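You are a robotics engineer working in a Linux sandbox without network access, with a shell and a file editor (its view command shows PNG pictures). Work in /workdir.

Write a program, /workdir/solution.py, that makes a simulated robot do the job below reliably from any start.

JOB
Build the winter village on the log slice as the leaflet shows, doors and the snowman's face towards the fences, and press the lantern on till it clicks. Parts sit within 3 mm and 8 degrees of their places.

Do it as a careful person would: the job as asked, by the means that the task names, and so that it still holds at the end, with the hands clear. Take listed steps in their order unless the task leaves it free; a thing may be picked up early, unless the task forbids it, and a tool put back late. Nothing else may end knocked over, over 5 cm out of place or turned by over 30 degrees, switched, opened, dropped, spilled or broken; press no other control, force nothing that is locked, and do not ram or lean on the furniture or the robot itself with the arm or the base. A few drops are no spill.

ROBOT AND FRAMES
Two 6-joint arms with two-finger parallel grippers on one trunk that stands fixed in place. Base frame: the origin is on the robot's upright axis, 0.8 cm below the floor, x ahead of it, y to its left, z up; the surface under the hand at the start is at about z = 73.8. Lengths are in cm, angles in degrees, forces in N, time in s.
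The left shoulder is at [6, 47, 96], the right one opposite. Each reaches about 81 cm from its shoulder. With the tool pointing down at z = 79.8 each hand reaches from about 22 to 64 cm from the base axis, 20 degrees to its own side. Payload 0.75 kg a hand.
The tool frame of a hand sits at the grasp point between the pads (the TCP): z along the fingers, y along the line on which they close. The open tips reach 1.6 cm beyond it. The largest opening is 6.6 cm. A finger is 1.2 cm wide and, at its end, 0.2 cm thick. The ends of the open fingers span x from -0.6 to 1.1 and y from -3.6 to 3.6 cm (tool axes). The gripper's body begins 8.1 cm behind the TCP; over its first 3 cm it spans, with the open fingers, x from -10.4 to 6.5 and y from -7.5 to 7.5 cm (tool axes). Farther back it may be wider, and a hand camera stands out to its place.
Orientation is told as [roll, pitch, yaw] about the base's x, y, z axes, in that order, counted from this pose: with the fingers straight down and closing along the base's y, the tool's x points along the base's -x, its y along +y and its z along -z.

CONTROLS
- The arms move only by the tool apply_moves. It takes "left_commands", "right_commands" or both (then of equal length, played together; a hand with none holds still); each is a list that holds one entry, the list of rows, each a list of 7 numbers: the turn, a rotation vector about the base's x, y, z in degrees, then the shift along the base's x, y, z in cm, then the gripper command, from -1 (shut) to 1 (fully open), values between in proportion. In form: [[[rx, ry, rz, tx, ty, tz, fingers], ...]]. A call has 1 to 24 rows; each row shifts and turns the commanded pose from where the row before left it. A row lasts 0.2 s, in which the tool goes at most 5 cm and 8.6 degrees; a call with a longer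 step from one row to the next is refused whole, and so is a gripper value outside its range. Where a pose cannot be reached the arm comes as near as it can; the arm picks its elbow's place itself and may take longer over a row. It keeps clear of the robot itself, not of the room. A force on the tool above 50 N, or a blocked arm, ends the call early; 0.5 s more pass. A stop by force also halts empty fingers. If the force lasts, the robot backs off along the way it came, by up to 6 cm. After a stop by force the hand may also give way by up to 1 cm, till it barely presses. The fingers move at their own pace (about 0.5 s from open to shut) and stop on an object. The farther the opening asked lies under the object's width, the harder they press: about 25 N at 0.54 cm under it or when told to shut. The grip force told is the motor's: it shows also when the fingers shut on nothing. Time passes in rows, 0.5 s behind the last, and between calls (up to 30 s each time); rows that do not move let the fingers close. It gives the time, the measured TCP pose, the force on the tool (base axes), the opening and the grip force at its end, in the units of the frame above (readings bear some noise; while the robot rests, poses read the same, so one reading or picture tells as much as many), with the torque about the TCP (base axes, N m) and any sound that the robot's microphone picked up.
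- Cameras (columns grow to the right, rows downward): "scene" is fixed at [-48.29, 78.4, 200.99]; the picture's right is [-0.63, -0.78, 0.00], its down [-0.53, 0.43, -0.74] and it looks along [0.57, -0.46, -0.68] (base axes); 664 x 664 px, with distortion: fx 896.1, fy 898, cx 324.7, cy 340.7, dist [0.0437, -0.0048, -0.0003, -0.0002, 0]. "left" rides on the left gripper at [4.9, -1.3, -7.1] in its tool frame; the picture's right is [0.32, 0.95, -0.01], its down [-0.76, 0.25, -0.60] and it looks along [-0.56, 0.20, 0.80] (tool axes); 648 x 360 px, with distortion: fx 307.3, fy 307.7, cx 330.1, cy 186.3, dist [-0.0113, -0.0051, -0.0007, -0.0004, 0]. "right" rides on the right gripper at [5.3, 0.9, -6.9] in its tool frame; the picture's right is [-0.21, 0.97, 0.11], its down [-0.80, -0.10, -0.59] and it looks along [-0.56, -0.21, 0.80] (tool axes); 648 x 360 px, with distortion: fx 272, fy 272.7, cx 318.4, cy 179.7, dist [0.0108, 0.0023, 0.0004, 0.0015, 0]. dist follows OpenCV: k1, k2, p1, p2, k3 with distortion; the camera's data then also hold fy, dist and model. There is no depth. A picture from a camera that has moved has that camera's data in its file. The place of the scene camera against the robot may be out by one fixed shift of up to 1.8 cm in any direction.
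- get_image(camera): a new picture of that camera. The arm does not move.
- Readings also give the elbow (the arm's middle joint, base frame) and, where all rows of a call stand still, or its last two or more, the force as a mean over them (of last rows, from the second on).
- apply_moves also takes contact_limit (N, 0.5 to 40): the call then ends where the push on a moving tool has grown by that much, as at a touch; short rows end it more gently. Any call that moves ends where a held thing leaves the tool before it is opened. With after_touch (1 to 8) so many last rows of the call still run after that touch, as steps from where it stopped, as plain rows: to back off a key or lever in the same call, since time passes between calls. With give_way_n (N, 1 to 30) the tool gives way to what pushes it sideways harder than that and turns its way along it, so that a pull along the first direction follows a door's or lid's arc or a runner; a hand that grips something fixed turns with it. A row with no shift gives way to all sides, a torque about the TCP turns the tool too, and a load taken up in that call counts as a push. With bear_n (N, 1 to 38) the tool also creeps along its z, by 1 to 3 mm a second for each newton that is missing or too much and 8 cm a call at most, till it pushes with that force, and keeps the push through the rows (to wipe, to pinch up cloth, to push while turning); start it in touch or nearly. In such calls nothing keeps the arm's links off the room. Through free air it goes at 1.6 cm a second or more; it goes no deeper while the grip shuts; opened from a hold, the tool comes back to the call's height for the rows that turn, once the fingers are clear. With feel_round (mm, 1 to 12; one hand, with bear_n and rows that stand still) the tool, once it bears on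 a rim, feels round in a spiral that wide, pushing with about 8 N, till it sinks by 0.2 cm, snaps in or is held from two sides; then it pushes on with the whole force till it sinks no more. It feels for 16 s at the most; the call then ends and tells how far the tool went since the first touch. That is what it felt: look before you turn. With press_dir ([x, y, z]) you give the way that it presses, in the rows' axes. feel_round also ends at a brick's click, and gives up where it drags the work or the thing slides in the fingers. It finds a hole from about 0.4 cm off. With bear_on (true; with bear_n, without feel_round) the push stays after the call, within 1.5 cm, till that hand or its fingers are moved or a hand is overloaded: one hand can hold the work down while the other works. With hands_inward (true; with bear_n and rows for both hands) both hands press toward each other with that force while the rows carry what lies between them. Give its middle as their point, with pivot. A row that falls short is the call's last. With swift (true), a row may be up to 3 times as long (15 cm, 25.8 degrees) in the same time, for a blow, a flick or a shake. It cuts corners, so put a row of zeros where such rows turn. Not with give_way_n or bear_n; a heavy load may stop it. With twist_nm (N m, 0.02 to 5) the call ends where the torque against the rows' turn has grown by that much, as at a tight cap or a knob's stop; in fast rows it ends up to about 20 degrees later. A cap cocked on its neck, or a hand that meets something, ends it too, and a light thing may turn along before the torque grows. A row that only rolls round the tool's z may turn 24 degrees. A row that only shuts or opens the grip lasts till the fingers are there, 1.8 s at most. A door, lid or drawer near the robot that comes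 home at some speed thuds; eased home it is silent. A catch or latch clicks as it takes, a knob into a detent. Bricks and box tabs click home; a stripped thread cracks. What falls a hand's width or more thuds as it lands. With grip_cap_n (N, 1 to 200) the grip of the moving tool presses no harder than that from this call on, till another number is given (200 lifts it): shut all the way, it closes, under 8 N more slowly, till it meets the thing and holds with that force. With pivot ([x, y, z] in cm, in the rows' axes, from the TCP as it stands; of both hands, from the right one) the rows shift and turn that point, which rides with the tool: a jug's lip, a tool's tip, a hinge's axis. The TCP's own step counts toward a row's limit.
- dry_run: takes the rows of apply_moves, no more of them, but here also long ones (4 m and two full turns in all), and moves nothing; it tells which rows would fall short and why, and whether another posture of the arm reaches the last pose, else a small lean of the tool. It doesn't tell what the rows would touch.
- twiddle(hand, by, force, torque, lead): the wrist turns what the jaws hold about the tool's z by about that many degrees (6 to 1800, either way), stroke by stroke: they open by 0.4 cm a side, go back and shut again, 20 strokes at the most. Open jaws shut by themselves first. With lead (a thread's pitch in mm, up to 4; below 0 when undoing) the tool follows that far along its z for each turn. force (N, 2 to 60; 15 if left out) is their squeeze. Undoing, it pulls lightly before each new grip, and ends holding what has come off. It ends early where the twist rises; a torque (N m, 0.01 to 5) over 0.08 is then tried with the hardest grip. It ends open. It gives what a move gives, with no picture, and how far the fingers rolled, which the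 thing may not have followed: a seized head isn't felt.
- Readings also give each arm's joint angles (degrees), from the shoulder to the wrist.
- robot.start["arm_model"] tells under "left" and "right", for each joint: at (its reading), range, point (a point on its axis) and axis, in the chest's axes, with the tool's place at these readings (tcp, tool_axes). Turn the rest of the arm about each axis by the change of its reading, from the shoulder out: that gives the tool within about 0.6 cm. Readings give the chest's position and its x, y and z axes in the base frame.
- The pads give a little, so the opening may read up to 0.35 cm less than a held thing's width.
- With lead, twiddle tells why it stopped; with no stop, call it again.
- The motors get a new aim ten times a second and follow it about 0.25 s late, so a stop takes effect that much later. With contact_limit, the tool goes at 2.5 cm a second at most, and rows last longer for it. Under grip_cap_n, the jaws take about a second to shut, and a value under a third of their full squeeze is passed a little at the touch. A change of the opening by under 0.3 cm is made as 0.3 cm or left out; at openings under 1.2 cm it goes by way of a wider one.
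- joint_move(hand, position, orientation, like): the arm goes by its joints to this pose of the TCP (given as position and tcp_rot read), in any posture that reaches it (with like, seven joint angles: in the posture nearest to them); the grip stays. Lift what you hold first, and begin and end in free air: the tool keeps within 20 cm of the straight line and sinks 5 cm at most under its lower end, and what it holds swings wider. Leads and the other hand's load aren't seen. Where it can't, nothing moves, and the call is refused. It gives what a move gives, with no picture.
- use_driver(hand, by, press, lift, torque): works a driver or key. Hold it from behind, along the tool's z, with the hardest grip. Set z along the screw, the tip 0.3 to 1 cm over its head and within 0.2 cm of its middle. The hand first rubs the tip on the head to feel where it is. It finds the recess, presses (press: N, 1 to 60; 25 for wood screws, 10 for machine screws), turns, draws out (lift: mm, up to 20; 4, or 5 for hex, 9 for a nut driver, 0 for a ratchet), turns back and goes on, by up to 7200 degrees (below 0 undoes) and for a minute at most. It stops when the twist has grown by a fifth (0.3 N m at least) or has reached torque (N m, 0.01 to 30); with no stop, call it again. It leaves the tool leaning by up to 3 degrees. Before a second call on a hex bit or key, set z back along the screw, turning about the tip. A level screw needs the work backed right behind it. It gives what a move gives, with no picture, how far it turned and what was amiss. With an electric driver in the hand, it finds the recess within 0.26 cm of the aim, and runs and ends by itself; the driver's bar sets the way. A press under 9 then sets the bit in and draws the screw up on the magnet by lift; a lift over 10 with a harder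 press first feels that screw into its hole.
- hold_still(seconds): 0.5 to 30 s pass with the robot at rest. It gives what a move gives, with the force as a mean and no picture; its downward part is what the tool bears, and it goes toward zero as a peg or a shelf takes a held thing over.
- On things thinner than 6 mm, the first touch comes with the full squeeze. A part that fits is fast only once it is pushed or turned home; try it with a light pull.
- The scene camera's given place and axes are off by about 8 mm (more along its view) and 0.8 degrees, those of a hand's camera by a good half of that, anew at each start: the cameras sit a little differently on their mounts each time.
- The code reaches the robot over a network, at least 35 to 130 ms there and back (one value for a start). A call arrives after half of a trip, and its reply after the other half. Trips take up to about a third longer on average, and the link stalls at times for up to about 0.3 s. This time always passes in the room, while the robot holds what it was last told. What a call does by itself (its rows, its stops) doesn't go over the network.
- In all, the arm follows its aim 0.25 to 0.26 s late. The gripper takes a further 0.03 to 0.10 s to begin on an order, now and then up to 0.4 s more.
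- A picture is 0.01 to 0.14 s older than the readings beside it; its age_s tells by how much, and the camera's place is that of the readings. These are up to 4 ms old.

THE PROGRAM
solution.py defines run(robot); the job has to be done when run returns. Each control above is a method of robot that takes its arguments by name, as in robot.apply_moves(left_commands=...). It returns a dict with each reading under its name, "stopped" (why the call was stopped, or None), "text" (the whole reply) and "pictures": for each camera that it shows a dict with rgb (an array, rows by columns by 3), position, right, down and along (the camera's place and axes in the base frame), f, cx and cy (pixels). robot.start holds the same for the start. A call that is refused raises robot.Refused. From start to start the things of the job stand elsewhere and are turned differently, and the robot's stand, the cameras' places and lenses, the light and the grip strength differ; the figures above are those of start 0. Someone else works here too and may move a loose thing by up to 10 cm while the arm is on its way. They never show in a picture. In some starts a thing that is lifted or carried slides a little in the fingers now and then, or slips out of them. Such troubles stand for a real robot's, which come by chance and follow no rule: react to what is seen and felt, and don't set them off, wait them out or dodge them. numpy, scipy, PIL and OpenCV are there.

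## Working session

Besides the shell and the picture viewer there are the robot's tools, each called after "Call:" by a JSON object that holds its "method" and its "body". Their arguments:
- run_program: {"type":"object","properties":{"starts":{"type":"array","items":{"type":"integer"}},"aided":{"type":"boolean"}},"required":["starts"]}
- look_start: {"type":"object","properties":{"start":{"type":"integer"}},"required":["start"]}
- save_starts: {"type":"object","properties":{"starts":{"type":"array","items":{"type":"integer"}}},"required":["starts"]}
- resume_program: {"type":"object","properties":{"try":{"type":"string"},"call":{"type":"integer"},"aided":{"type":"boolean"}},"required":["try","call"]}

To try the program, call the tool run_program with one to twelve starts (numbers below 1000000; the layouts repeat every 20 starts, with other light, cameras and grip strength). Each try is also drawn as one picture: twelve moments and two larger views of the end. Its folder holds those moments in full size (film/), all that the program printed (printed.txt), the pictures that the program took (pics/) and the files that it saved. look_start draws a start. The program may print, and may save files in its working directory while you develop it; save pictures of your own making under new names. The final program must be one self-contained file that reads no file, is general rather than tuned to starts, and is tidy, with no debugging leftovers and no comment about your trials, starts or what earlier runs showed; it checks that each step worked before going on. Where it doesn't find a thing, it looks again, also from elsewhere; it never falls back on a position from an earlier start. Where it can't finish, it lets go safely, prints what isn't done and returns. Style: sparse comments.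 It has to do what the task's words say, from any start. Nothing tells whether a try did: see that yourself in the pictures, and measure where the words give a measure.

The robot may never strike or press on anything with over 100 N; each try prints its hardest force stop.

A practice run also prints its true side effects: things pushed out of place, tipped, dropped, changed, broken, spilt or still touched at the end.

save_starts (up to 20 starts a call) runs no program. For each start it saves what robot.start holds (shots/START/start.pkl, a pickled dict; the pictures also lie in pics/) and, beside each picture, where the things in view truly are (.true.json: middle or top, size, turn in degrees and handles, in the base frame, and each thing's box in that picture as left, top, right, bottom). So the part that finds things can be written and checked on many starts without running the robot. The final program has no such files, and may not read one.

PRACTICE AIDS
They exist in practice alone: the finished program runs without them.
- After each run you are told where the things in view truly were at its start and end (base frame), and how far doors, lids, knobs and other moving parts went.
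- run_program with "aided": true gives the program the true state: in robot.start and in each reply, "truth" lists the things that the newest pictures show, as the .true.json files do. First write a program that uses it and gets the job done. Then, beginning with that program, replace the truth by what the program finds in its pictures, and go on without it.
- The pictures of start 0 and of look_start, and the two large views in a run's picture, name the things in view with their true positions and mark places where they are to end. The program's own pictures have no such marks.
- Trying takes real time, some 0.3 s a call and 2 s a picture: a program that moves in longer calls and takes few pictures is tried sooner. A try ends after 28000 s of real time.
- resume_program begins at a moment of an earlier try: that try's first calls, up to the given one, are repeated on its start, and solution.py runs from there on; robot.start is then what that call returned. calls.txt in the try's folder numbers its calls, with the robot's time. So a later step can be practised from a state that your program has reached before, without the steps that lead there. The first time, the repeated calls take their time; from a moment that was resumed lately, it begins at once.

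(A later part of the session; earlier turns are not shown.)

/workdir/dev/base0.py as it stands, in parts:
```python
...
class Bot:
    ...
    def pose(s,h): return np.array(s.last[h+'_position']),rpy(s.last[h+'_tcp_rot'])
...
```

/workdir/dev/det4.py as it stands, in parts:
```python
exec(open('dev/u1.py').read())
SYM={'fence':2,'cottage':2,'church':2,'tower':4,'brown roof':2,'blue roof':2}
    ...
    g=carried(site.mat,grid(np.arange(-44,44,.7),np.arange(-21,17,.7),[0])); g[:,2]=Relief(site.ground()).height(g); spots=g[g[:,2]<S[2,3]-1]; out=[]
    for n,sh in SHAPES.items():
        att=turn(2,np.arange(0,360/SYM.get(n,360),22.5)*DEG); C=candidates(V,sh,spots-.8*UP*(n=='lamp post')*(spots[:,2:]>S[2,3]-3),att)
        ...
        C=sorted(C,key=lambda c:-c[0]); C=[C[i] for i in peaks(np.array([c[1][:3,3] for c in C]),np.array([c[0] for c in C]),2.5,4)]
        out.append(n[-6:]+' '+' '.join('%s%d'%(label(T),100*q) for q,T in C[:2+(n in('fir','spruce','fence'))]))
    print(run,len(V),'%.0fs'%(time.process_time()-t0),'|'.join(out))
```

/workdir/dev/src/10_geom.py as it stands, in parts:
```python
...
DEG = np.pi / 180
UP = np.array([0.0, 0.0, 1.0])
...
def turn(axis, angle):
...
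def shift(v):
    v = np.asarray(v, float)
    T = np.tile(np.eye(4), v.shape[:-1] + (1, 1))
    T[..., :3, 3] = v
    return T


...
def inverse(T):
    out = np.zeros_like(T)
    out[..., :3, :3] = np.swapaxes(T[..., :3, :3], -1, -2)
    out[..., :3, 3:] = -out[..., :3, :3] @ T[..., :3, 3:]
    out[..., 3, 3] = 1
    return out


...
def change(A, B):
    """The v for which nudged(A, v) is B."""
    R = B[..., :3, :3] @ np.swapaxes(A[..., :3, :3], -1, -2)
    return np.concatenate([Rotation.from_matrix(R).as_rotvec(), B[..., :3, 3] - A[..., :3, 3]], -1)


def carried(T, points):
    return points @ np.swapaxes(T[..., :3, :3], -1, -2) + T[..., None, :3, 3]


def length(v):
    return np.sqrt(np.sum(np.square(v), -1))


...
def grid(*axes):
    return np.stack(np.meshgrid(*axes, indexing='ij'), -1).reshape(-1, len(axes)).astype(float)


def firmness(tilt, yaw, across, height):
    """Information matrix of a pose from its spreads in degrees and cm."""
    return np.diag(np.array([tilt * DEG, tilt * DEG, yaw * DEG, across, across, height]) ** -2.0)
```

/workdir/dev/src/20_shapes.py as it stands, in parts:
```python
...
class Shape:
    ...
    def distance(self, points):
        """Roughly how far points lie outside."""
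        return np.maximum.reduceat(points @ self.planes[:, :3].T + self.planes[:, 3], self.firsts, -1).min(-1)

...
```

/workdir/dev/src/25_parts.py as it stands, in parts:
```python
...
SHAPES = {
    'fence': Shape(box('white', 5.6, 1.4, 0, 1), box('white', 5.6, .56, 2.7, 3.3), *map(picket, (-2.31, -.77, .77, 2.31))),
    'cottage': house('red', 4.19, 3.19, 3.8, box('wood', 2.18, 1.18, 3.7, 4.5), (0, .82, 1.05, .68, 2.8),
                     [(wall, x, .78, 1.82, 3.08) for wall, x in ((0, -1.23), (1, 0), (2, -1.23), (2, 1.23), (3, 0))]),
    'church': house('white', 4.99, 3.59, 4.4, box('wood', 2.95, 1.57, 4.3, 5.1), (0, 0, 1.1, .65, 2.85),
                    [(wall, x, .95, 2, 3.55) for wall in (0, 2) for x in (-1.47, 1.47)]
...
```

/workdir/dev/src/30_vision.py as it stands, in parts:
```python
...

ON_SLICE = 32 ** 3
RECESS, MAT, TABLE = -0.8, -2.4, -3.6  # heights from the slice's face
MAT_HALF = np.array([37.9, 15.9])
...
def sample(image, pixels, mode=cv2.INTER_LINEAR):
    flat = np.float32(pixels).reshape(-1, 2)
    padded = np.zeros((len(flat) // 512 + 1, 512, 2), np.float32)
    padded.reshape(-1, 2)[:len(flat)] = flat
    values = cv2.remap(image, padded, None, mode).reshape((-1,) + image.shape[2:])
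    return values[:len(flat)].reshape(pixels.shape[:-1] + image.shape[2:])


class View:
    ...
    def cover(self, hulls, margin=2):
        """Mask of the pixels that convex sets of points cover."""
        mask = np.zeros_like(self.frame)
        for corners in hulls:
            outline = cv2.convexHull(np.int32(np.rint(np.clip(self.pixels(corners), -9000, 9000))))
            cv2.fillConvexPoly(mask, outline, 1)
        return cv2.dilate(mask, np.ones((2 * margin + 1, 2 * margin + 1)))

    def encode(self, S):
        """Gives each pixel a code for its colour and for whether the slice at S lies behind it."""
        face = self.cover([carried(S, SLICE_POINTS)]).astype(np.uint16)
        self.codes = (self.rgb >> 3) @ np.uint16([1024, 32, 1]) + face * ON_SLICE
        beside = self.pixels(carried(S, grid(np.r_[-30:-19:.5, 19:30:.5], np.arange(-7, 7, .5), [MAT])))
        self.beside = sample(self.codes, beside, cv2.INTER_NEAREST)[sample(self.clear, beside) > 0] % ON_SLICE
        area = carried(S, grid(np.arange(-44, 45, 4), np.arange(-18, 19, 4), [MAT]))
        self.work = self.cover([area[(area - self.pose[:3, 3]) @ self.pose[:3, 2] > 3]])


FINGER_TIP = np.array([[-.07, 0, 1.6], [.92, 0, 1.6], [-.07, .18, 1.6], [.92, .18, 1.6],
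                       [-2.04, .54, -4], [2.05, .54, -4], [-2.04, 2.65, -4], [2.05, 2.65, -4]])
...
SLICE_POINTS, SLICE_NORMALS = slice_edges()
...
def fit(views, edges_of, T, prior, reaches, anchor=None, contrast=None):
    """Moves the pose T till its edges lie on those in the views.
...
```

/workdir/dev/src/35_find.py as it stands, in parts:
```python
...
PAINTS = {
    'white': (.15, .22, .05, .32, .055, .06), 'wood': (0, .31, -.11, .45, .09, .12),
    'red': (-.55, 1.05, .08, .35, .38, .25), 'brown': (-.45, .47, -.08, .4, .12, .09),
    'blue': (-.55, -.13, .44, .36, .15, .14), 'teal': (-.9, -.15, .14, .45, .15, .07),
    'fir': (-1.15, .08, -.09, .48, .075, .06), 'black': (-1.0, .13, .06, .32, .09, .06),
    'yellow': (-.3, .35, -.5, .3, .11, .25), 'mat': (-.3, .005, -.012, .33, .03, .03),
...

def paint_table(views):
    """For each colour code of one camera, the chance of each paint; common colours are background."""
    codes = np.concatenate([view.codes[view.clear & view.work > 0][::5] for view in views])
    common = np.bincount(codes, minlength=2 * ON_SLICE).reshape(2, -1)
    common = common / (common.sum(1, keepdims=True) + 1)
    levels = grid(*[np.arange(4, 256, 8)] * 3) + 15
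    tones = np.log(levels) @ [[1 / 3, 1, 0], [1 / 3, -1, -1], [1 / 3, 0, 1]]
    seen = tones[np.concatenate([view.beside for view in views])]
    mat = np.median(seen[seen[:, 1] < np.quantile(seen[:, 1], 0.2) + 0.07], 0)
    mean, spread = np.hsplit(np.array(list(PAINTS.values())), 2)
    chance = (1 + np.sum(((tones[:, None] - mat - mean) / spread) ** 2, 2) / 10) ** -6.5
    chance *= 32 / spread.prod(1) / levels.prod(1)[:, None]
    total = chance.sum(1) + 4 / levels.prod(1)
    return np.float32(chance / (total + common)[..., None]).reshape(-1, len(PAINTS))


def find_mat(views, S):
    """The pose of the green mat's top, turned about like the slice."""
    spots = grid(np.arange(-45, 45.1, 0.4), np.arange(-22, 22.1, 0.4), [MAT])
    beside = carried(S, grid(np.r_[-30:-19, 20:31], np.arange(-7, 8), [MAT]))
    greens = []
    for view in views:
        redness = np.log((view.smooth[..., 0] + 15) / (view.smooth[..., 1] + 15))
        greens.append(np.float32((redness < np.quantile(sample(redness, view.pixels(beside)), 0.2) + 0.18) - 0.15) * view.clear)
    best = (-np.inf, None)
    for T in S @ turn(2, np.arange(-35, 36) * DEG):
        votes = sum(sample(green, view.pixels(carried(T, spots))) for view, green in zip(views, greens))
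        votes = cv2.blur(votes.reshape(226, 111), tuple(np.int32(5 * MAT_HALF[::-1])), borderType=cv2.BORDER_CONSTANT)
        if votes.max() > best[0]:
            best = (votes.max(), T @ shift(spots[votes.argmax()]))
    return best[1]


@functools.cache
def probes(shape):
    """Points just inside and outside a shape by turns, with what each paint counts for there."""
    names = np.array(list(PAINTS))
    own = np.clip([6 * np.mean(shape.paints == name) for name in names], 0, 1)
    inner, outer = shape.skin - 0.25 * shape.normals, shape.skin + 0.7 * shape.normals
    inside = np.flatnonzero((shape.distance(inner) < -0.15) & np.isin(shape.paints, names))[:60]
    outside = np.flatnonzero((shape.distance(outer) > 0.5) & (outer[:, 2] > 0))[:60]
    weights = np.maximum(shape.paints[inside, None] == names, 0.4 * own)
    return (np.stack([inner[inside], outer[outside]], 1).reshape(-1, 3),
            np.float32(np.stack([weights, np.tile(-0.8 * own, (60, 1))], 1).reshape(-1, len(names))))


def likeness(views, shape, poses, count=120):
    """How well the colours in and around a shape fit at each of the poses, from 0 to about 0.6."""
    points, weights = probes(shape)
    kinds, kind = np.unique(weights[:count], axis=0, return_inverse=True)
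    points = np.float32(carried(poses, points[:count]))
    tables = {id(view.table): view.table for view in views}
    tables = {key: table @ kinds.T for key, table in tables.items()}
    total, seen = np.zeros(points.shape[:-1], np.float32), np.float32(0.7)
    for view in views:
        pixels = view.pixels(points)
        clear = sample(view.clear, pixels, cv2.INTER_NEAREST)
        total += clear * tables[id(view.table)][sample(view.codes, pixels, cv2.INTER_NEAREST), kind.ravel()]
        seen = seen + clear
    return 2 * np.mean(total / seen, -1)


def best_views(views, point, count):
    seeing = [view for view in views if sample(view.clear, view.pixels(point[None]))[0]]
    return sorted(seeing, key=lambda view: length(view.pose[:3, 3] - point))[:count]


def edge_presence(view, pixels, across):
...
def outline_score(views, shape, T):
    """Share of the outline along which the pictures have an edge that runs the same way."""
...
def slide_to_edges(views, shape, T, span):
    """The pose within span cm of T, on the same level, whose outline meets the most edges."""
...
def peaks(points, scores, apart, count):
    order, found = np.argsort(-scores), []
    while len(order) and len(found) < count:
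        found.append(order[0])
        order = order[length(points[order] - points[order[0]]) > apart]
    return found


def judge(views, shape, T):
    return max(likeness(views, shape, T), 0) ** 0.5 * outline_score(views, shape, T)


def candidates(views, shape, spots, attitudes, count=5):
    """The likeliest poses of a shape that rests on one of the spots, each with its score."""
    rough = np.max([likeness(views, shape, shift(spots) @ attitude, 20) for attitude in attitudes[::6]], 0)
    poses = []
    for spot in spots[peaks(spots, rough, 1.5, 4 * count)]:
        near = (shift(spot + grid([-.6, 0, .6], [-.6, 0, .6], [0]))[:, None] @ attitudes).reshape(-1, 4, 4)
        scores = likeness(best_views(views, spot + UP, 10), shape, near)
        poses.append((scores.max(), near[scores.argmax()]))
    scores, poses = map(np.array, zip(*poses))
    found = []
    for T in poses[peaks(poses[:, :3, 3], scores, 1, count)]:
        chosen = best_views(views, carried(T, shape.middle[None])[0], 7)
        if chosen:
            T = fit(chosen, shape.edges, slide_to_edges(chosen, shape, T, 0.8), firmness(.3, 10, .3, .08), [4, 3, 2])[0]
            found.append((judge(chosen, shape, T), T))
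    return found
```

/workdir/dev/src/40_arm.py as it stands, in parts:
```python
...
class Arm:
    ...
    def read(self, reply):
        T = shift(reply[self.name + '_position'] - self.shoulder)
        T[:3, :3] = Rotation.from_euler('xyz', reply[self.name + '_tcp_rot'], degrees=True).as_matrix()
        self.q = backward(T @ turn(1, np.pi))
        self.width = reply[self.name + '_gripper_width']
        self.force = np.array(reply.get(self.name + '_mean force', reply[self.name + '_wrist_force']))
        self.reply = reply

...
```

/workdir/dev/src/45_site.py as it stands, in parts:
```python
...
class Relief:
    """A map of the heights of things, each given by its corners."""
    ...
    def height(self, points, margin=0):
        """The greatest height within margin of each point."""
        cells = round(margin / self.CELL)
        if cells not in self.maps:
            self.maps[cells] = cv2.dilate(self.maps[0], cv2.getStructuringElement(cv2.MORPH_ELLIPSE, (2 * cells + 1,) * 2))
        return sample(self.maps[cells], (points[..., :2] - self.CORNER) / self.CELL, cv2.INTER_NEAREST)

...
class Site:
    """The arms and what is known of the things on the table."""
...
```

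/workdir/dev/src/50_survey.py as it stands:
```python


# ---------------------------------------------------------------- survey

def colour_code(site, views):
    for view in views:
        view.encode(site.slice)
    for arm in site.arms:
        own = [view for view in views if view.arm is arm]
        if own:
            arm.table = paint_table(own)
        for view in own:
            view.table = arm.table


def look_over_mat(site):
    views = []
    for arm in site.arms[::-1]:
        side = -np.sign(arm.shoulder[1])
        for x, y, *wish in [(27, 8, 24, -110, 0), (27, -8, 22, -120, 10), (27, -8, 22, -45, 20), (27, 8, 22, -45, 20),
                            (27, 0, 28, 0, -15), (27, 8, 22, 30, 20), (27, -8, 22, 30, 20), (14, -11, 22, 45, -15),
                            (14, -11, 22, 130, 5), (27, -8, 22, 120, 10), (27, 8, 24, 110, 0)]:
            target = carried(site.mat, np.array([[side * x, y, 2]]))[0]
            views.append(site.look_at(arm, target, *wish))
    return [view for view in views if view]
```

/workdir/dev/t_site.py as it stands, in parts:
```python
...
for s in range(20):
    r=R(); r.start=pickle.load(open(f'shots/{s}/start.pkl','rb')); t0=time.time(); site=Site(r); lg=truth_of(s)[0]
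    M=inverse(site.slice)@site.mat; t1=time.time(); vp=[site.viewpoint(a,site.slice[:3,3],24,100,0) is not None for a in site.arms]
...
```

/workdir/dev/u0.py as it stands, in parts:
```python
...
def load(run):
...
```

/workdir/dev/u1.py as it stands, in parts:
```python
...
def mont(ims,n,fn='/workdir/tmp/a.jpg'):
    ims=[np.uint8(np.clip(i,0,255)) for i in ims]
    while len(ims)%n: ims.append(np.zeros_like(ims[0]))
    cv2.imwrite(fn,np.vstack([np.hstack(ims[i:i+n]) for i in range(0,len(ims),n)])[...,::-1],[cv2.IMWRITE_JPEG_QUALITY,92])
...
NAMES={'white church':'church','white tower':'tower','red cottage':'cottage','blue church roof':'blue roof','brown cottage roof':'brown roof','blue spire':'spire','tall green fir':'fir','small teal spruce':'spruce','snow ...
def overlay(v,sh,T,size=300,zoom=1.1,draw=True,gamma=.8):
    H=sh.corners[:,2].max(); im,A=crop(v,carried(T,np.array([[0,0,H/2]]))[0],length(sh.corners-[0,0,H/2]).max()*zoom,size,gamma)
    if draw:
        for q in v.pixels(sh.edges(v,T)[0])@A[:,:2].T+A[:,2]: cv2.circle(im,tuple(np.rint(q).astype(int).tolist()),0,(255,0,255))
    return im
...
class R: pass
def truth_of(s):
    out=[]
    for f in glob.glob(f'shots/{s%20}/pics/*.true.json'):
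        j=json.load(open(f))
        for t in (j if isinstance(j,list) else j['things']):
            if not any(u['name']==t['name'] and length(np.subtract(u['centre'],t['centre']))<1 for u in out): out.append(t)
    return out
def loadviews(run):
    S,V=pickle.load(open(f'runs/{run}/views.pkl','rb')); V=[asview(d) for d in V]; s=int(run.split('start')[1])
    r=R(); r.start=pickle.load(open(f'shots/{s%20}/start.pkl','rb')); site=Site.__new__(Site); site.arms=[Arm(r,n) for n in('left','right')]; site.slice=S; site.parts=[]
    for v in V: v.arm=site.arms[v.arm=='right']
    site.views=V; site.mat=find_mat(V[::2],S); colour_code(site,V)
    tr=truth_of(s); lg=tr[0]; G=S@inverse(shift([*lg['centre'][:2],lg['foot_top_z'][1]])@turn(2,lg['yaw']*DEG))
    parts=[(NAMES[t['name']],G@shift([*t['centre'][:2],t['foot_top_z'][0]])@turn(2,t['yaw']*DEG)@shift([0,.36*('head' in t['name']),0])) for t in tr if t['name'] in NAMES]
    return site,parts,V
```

View /workdir/tmp/a.jpg

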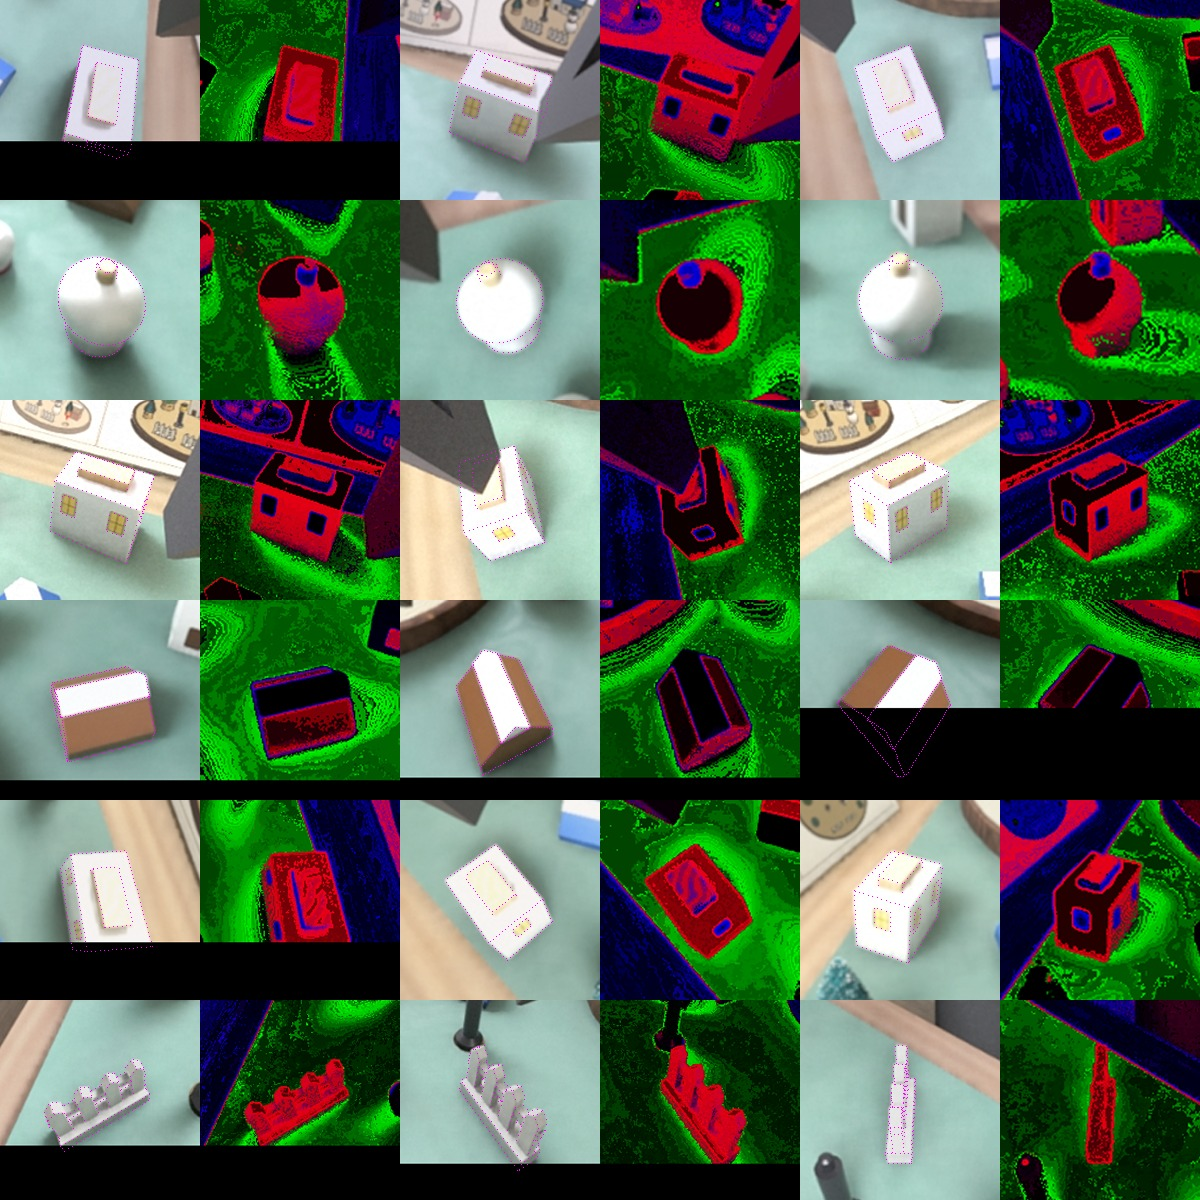

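```bash
cd /workdir && python3 - <<'E'
s=open('dev/src/30_vision.py').read()
a=s.index('    def encode(self'); b=s.index('FINGER_TIP =')
s=s[:a]+'''    def ground_cover(self, points):
        """Like cover, for a dense set of points of which some may be behind the camera."""
        ahead = points[(points - self.pose[:3, 3]) @ self.pose[:3, 2] > 2]
        return self.cover([ahead] if len(ahead) else [], 0)

    def encode(self, S, mat):
        """Gives each pixel a code for its colour and for what lies behind: table, mat or slice."""
        sheet = grid(np.linspace(-1, 1, 20), np.linspace(-1, 1, 10), [0])
        log = carried(S, np.r_[SLICE_POINTS, SLICE_POINTS + MAT * UP] * [1.05, 1.06, 1])
        zone = np.maximum(self.ground_cover(carried(mat, sheet * [*MAT_HALF - 0.8, 1])), 2 * self.ground_cover(log))
        self.codes = (self.rgb >> 3) @ np.int32([1024, 32, 1]) + np.int32(zone) * 32 ** 3
        self.work = self.clear & self.ground_cover(carried(mat, sheet * [*MAT_HALF + 14, 1]))


'''+s[b:]
s=s.replace("ON_SLICE = 32 ** 3\n","")
open('dev/src/30_vision.py','w').write(s)
s=open('dev/src/35_find.py').read()
a=s.index('def paint_table'); b=s.index('def find_mat')
s=s[:a]+'''def paint_table(views):
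    """For each colour code of one camera, the chance of each paint; common colours are background."""
    codes = np.concatenate([view.codes[view.work > 0][::5] for view in views])
    common = np.bincount(codes, minlength=3 * 32 ** 3).reshape(3, -1)
    common = common / (common.sum(1, keepdims=True) + 1)
    levels = grid(*[np.arange(4, 256, 8)] * 3) + 15
    tones = np.log(levels) @ [[1 / 3, 1, 0], [1 / 3, -1, -1], [1 / 3, 0, 1]]
    tones -= np.median(tones[codes[codes // 32 ** 3 == 1] - 32 ** 3], 0)
    common[1] *= tones[:, 1] < 0.1
    mean, spread = np.hsplit(np.array(list(PAINTS.values())), 2)
    chance = (1 + np.sum(((tones[:, None] - mean) / spread) ** 2, 2) / 10) ** -6.5
    chance *= 32 / spread.prod(1) / levels.prod(1)[:, None]
    total = chance.sum(1) + 2 / levels.prod(1)
    table = chance / (total + common)[..., None]
    table[..., -1] = chance[:, -1] / total
    return np.float32(table).reshape(-1, len(PAINTS))


'''+s[b:]
s=s.replace("weights = np.maximum(shape.paints[inside, None] == names, 0.4 * own)","weights = np.maximum(shape.paints[inside, None] == names, 0.4 * own) - 0.3 * (names == 'mat')")
s=s.replace('''attitude, 20) for''','''attitude, 30) for''')
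s=s.replace('''        near = (shift(spot + grid([-.6, 0, .6], [-.6, 0, .6], [0]))[:, None] @ attitudes).reshape(-1, 4, 4)
        scores = likeness(best_views(views, spot + UP, 10), shape, near)
        poses.append((scores.max(), near[scores.argmax()]))
''','''        chosen = best_views(views, spot + UP, 10)
        for step in (0.9, 0.5, 0.25):
            around = spot + step * grid([-1, 0, 1], [-1, 0, 1], [0])
            near = (shift(around)[:, None] @ attitudes).reshape(-1, 4, 4)
            scores = likeness(chosen, shape, near)
            spot = around[scores.argmax() // len(attitudes)]
        poses.append((scores.max(), near[scores.argmax()]))
''').replace("1.5, 4 * count)","1.5, 3 * count)")
open('dev/src/35_find.py','w').write(s)
s=open('dev/src/50_survey.py').read()
s=s.replace("view.encode(site.slice)","view.encode(site.slice, site.mat)")
open('dev/src/50_survey.py','w').write(s)
E
python3 dev/det4.py 009_start{1,9} & python3 dev/det4.py 009_start{14,18,13}; wait
```

```text
009_start1 22 15s fence ?45 *41 bro13|ottage *51 ?1|church *34 blu10|tower *38 chu11|spire *49 blu6|n roof *46 blu26|e roof *47 bro19|n body *43 tow10|n head *41 body9|hat *45 lam14|p post *25 hat8|antern ?45 hat22|spruce *31 *30 fir3|fir *23 *20 ?2
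009_start9 22 14s fence ?35 chu15 body5|ottage *44 ?8|church *36 ?6|tower *39 chu9|spire *52 blu6|n roof *48 blu24|e roof *47 bro18|n body *49 chu9|n head *39 body12|hat *41 lam27|p post *40 ?2|antern ?32 hat20|spruce *29 *26 ?0|fir *24 *18 ?0
009_start14 22 14s fence bro20 blu10 tow9|ottage *47 ?5|church *39 bro11|tower *46 chu8|spire *53 ?8|n roof *46 ?1|e roof *54 bro22|n body *49 tow11|n head *40 body12|hat *49 lam30|p post *44 hat12|antern ?36 hat14|spruce *33 *30 fir4|fir *25 *18 ?3
009_start18 22 15s fence ?42 *39 chu8|ottage *43 ?1|church *32 ?9|tower *34 chu8|spire *57 blu6|n roof *48 blu28|e roof *52 ?3|n body *44 tow13|n head *42 ?11|hat *35 lam22|p post *38 ?4|antern ?43 hat15|spruce *35 *20 fir6|fir *19 *16 ?5
009_start13 22 8s fence ?40 tow14 chu13|ottage *42|church *35 fen13|tower *44 chu10|spire *56 blu8|n roof *46 blu25|e roof *52 bro22|n body *53 tow16|n head *44 ?11|hat *38 lam20|p post *37 ?1|antern ?40 hat18|spruce *30 *28 ?0|fir *25 *24 ?0
```

```bash
cd /workdir && python3 - <<'E'
s=open('dev/src/35_find.py').read()
a=s.index('@functools.cache'); b=s.index('def best_views')
s=s[:a]+'''@functools.cache
def probes(shape):
    """Points just inside and outside a shape, with what each paint counts for there."""
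    names = np.array(list(PAINTS))
    own = np.clip([6 * np.mean(shape.paints == name) for name in names], 0, 1)
    inner, outer = shape.skin - 0.25 * shape.normals, shape.skin + 0.7 * shape.normals
    inside = np.flatnonzero((shape.distance(inner) < -0.15) & np.isin(shape.paints, names))[:40]
    outside = np.flatnonzero((shape.distance(outer) > 0.5) & (outer[:, 2] > 0))[:40]
    weights = np.maximum(shape.paints[inside, None] == names, 0.4 * own) - 0.25 * (own == 0)
    return np.r_[inner[inside], outer[outside]], np.r_[weights, np.tile(-0.8 * own, (40, 1))]


def paint_votes(views, points, weights):
    """The weighted paints that the views show at sets of points, as a mean for each set."""
    kinds, kind = np.unique(np.float32(weights), axis=0, return_inverse=True)
    points = np.float32(points)
    total, seen = np.zeros(points.shape[:-1], np.float32), np.float32(0.7)
    for view in views:
        pixels = view.pixels(points)
        clear = sample(view.clear, pixels, cv2.INTER_NEAREST)
        if kinds.tobytes() not in view.tables:
            view.tables[kinds.tobytes()] = view.tables[None] @ kinds.T
        total += clear * view.tables[kinds.tobytes()][sample(view.codes, pixels, cv2.INTER_NEAREST), kind.ravel()]
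        seen = seen + clear
    return np.mean(total / seen, -1)


def likeness(views, shape, poses):
    """How well the colours in and around a shape fit at each of the poses, up to about 0.6."""
    points, weights = probes(shape)
    return 2 * paint_votes(views, carried(poses, points), weights)


'''+s[b:]
s=s.replace('''    rough = np.max([likeness(views, shape, shift(spots) @ attitude, 30) for attitude in attitudes[::6]], 0)
''','''    column = np.linspace(.15, .7, 5)[:, None] * carried(attitudes[0], shape.corners)[:, 2].max() * UP
    rough = paint_votes(views, spots[:, None] + column, -probes(shape)[1][-5:])
''')
open('dev/src/35_find.py','w').write(s)
s=open('dev/src/50_survey.py').read()
s=s.replace("arm.table = paint_table(own)","arm.tables = {None: paint_table(own)}").replace("view.table = arm.table","view.tables = arm.tables")
open('dev/src/50_survey.py','w').write(s)
s=open('dev/det4.py').read()
s=s.replace("for n,sh in SHAPES.items():","for n in ['cottage','blue roof','brown roof','spire','tower','church','snowman body','snowman head','fence','spruce','fir','lamp post','lantern','hat']:\n        sh=SHAPES[n]")
s=s.replace("        out.append(","        for q,T in C[:1+(n in('fir','spruce','fence'))]: spots=spots[Relief([carried(T,sh.corners)]).height(spots,1)==0]\n        out.append(")
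open('dev/det4.py','w').write(s)
E
python3 dev/det4.py 009_start{1,9,14,18,13}
```

```text
009_start1 22 5s ottage *49 ?0|e roof *44 spi1|n roof *42 body0|spire *48 ?0|tower *36 chu10|church *33 fen8|n body *41 head6|n head *40 ?9|fence ?43 *40|spruce *28 *26 ?0|fir *17 *11 ?0|p post hat4 ?0|antern ?41 lam0|hat lam2 ?0
009_start9 22 5s ottage *42 ?0|e roof *47 spi4|n roof *46 body2|spire *51 ?1|tower *37 chu8|church *34 ?5|n body *48 ?8|n head *39 fen8|fence ?35 *33 ?4|spruce *27 *22 ?0|fir *20 *16 ?0|p post *36 ?0|antern ?28 hat14|hat *37 ?0
009_start14 22 5s ottage *45 ?0|e roof *54 ?0|n roof *45 fen0|spire *53 blu5|tower *45 chu9|church *37 fen5|n body *47 ?8|n head *39 ?8|fence ?32 *31 ?3|spruce *30 *26 ?0|fir *22 *14 ?1|p post *40 hat6|antern ?32 hat13|hat *49 ?0
009_start18 22 4s ottage *41|e roof *50 ?2|n roof *45 body1|spire *56 ?5|tower ~15 body5|church *31 ?5|n body *44 ?8|n head *41 ?11|fence ?41 *37 ?5|spruce *33 *16 ?0|fir *14 *7 ?0|p post *36 ?3|antern ?39 hat11|hat *31 ?0
009_start13 22 5s ottage *40|e roof *52 spi5|n roof *40 fen0|spire *56 blu7|tower *44 chu9|church *35 ?8|n body *53 ?9|n head *42 ?12|fence ?40 *39 tow12|spruce *27 *27 ?0|fir *24 *22 ?0|p post *34 ?0|antern ?37 hat12|hat *35 ?0
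```

```bash
cd /workdir && python3 - <<'E'
s=open('dev/src/35_find.py').read()
s=s.replace('''    weights = np.maximum(shape.paints[inside, None] == names, 0.4 * own) - 0.25 * (own == 0)
''','''    dark = np.isin(names, ['black', 'fir', 'teal'])
    own = np.maximum(own, 0.5 * dark * (own[dark].max() > 0.9))
    weights = np.maximum(shape.paints[inside, None] == names, 0.4 * own) - 0.25 * (own < 0.1)
''')
a=s.index('def candidates'); 
s=s[:a]+'''def candidates(views, shape, spots, attitudes, count=4):
    """The likeliest poses of a shape that rests on one of the spots, each with its score."""
    column = np.linspace(.15, .7, 5)[:, None] * carried(attitudes[0], shape.corners)[:, 2].max() * UP
    rough = paint_votes(views, spots[:, None] + column, -probes(shape)[1][-5:])
    leads = []
    for spot in spots[peaks(spots, rough, 2, 4 * count)]:
        chosen = best_views(views, spot + column[2], 8)
        if chosen:
            for step in (0.9, 0.5, 0.25):
                around = spot + step * grid([-1, 0, 1], [-1, 0, 1], [0])
                scores = likeness(chosen, shape, shift(around)[:, None] @ attitudes)
                spot = around[scores.max(1).argmax()]
            leads.append((spot, scores.max(0), chosen))
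    found = []
    for index in peaks(np.array([lead[0] for lead in leads]), np.array([lead[1].max() for lead in leads]), 1, count):
        spot, scores, chosen = leads[index]
        poses = [slide_to_edges(chosen, shape, shift(spot) @ attitudes[best], 0.8) for best in np.argsort(-scores)[:4]]
        T = max(poses, key=lambda T: outline_score(chosen, shape, T))
        T = fit(chosen, shape.edges, T, firmness(.3, 10, .3, .08), [4, 3, 2])[0]
        found.append((judge(chosen, shape, T), T))
    return found
'''
open('dev/src/35_find.py','w').write(s)
E
python3 dev/det4.py 009_start{1,9,14,18,13} | cut -d'|' -f5-
```

```text
tower *36 chu9|church *31 fen7|n body *41 ?7|n head *41 ?8|fence ?44 *40|spruce *28 *28 ?0|fir *22 *19 ?0|p post hat4 ?1|antern ?43 lam0|hat lam5 ?2
tower *37 chu8|church *33 ?7|n body *49 ?7|n head *38 fen9|fence ?35 *33 body4|spruce *28 *23 ?0|fir *24 *16|p post *37 ?0|antern ?28 hat7|hat *40 ?1
tower *45 chu9|church *37 tow10|n body *49 ?8|n head *37 ?7|fence ?32 *31|spruce *29 *27 lam0|fir *28 *16 ?5|p post *42 hat6|antern ?32 hat14|hat *51 ?1
tower *34 chu7|church *30 tow9|n body *45 ?8|n head *39 ?11|fence ?39 *37 tow8|spruce *35 *16 lam0|fir *29 *15 ?4|p post *38 ?3|antern ?39 hat12|hat *34 ?4
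tower *48 chu10|church *34 ?9|n body *53 ?7|n head *41 ?12|fence ?39 *39 tow10|spruce *30 *30 ?0|fir *27 *24 ?0|p post *37 ?0|antern ?38 hat10|hat *30 ?1
```

```bash
cd /workdir && python3 - <<'E'
s=open('dev/src/35_find.py').read()
s=s.replace('''    rough = paint_votes(views, spots[:, None] + column, -probes(shape)[1][-5:])
''','''    ring = column + (length(body[:, :2]).max() + 1) * turn(2, np.arange(5) * 144 * DEG)[:, :3, 0]
    outside = probes(shape)[1][-5:]
    rough = paint_votes(views, spots[:, None] + np.r_[column, ring], np.r_[-outside, outside])
''').replace('''    column = np.linspace(.15, .7, 5)[:, None] * carried(attitudes[0], shape.corners)[:, 2].max() * UP
''','''    body = carried(attitudes[0], shape.corners)
    column = np.linspace(.15, .7, 5)[:, None] * body[:, 2].max() * UP
''')
open('dev/src/35_find.py','w').write(s)
E
python3 dev/det4.py 009_start{1,9,14,18,13} | cut -d'|' -f5-
```

```text
tower *36 chu7|church *31 fen7|n body *42 ?7|n head *40 ?8|fence ?44 *40|spruce *28 *28 ?0|fir *21 *19 ?0|p post hat4 ?0|antern ?43 lam0|hat lam5 ?0
tower *37 chu8|church *33 ?7|n body *49 ?7|n head *38 fen7|fence ?36 *33|spruce *27 *23 ?0|fir *23 *16 ?0|p post *37 ?0|antern ?28 hat14|hat *40 ?1
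tower *45 chu9|church *37 fen6|n body *49 ?8|n head *37 ?7|fence ?32 *31|spruce *29 *27 lam0|fir *26 *16 ?2|p post *42 hat7|antern ?32 hat12|hat *49 ?1
tower *34 chu7|church *30 tow9|n body *45 ?8|n head *41 ?11|fence ?39 *37 tow8|spruce *35 *16 lam0|fir *29 *15 ?4|p post *38 ?2|antern ?39 hat12|hat *35 ?1
tower *48 chu9|church *34 fen7|n body *51 ?7|n head *41 ?12|fence ?39 *39|spruce *29 *26 ?0|fir *27 *25 ?0|p post *37 ?0|antern ?38 hat10|hat *30 ?0
```

```bash
cd /workdir && cat > dev/det5.py <<'E'
exec(open('dev/u1.py').read())
ims=[]
for run,n in [('009_start1','lamp post')]:
    site,parts,V=loadviews(run); V=[v for v in V if v.survey]; sh=SHAPES[n]; P=[P for m,P in parts if m==n][0]; U=best_views(V,P[:3,3]+sh.middle,7)
    T,_,met=fit(U,sh.edges,P,firmness(.3,10,.3,.3),[6,4,3,2]); print(run,n,'met %.2f judge %.2f like %.2f all %.2f'%(met,judge(U,sh,T),likeness(U,sh,T),likeness(V,sh,T)),change(P,T)[3:],(inverse(site.mat)@T)[:3,3])
    for v in U[:5]: ims.append(overlay(v,sh,T,200,1.6))
mont(ims,5)
for s in range(20):
    r=R(); r.start=pickle.load(open(f'shots/{s}/start.pkl','rb')); site=Site(r); tr=truth_of(s); lg=tr[0]; G=inverse(site.mat)@site.slice@inverse(shift([*lg['centre'][:2],lg['foot_top_z'][1]])@turn(2,lg['yaw']*DEG))
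    P=carried(G,np.array([[*t['centre'][:2],t['foot_top_z'][0]] for t in tr if t['name'] in NAMES])); print(s,P.min(0),P.max(0),end=' ;' if s%2==0 else '\n')
E
python3 dev/det5.py
```

```text
009_start1 lamp post met 0.89 judge 0.11 like 0.02 all 0.02 [ 0.33  0.07 -0.03] [-41.81 -15.62  -1.23]
0 [-36.17 -11.45  -0.8 ] [36.25 12.78  0.  ] ;1 [-41.87 -16.65  -1.2 ] [34.17 12.01  0.  ]
2 [-34.39 -12.22  -0.8 ] [35.26 13.2   0.  ] ;3 [-32.82 -13.3   -0.8 ] [33.39 13.16  0.  ]
4 [-35.8 -14.6  -0.8] [34.2 11.3  0. ] ;5 [-34.75 -13.53  -0.8 ] [35.93 13.8   0.  ]
6 [-34.69 -14.08  -0.8 ] [36.71 12.38  0.  ] ;7 [-33.82 -15.06  -0.8 ] [35.32 13.27  0.  ]
8 [-35.59 -15.12  -0.8 ] [35.54 13.92  0.  ] ;9 [-35.96 -12.82  -0.8 ] [34.44 12.47  0.  ]
10 [-36.14 -13.35  -0.8 ] [34.64 13.71  0.  ] ;11 [-35.13 -12.06  -0.8 ] [35.75 13.21  0.  ]
12 [-35.51 -13.69  -0.8 ] [36.81 13.5   0.  ] ;13 [-33.4  -12.49  -0.8 ] [36.   13.83  0.  ]
14 [-34.89 -13.39  -0.8 ] [36.01 13.11  0.  ] ;15 [-34.24 -13.01  -0.8 ] [34.87 12.56  0.  ]
16 [-36.11 -14.12  -0.8 ] [34.42 12.99  0.  ] ;17 [-34.26 -12.7   -0.8 ] [35.18 10.82  0.  ]
18 [-34.21 -12.32  -0.8 ] [34.04 14.22  0.  ] ;19 [-34.82 -14.16  -0.8 ] [35.35 13.79  0.  ]
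```

View /workdir/tmp/a.jpg

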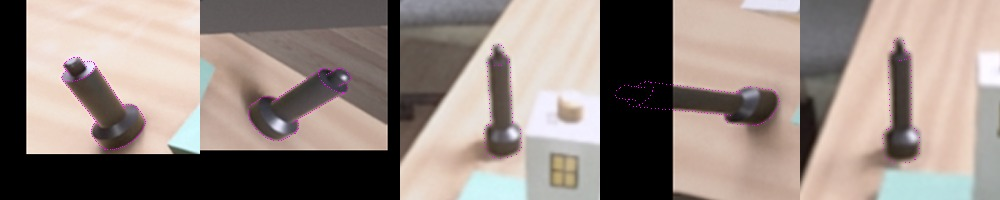

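```bash
cd /workdir && python3 - <<'E'
s=open('dev/src/35_find.py').read()
s=s.replace('''    common[1] *= tones[:, 1] < 0.1
''','''    common[0] *= tones[:, 0] > np.quantile(tones[codes[codes < 32 ** 3], 0], 0.6) - 0.5
    common[1] *= tones[:, 1] < 0.1
''').replace("['black', 'fir', 'teal']","['black', 'fir', 'teal', 'brown']")
open('dev/src/35_find.py','w').write(s)
E
python3 dev/det4.py 009_start{1,9,14,18,13} | cut -d'|' -f3,5-
```

```text
n roof *40 fen0|tower *36 chu7|church *31 fen7|n body *42 ?7|n head *40 ?8|fence ?44 *40|spruce *29 *28 ?0|fir *23 *22 ?0|p post *19 hat5|antern ?43 hat22|hat *44 ?1
n roof *44 ?6|tower *37 chu8|church *33 ?7|n body *49 ?7|n head *38 fen7|fence ?36 *33|spruce *28 *24 ?0|fir *26 *19 ?0|p post *38 hat3|antern ?28 hat15|hat *41 ?2
n roof *43 ?0|tower *45 chu9|church *37 fen6|n body *49 ?8|n head *37 ?7|fence ?32 *31|spruce *30 *27 lam0|fir *27 *15 ?3|p post *42 hat8|antern ?33 hat13|hat *50 ?0
n roof *44 fen0|tower *34 chu6|church *30 tow9|n body *45 ?8|n head *41 ?11|fence ?39 *37 tow8|spruce *32 *17 ?0|fir *32 *16 ?4|p post *39 ?3|antern ?40 hat13|hat *35 ?4
n roof *38 fen0|tower *48 chu9|church *34 fen7|n body *51 ?7|n head *41 ?12|fence ?39 *39|spruce *29 *27 ?0|fir *29 *24 ?0|p post *37 ?0|antern ?39 hat11|hat *30 ?0
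```

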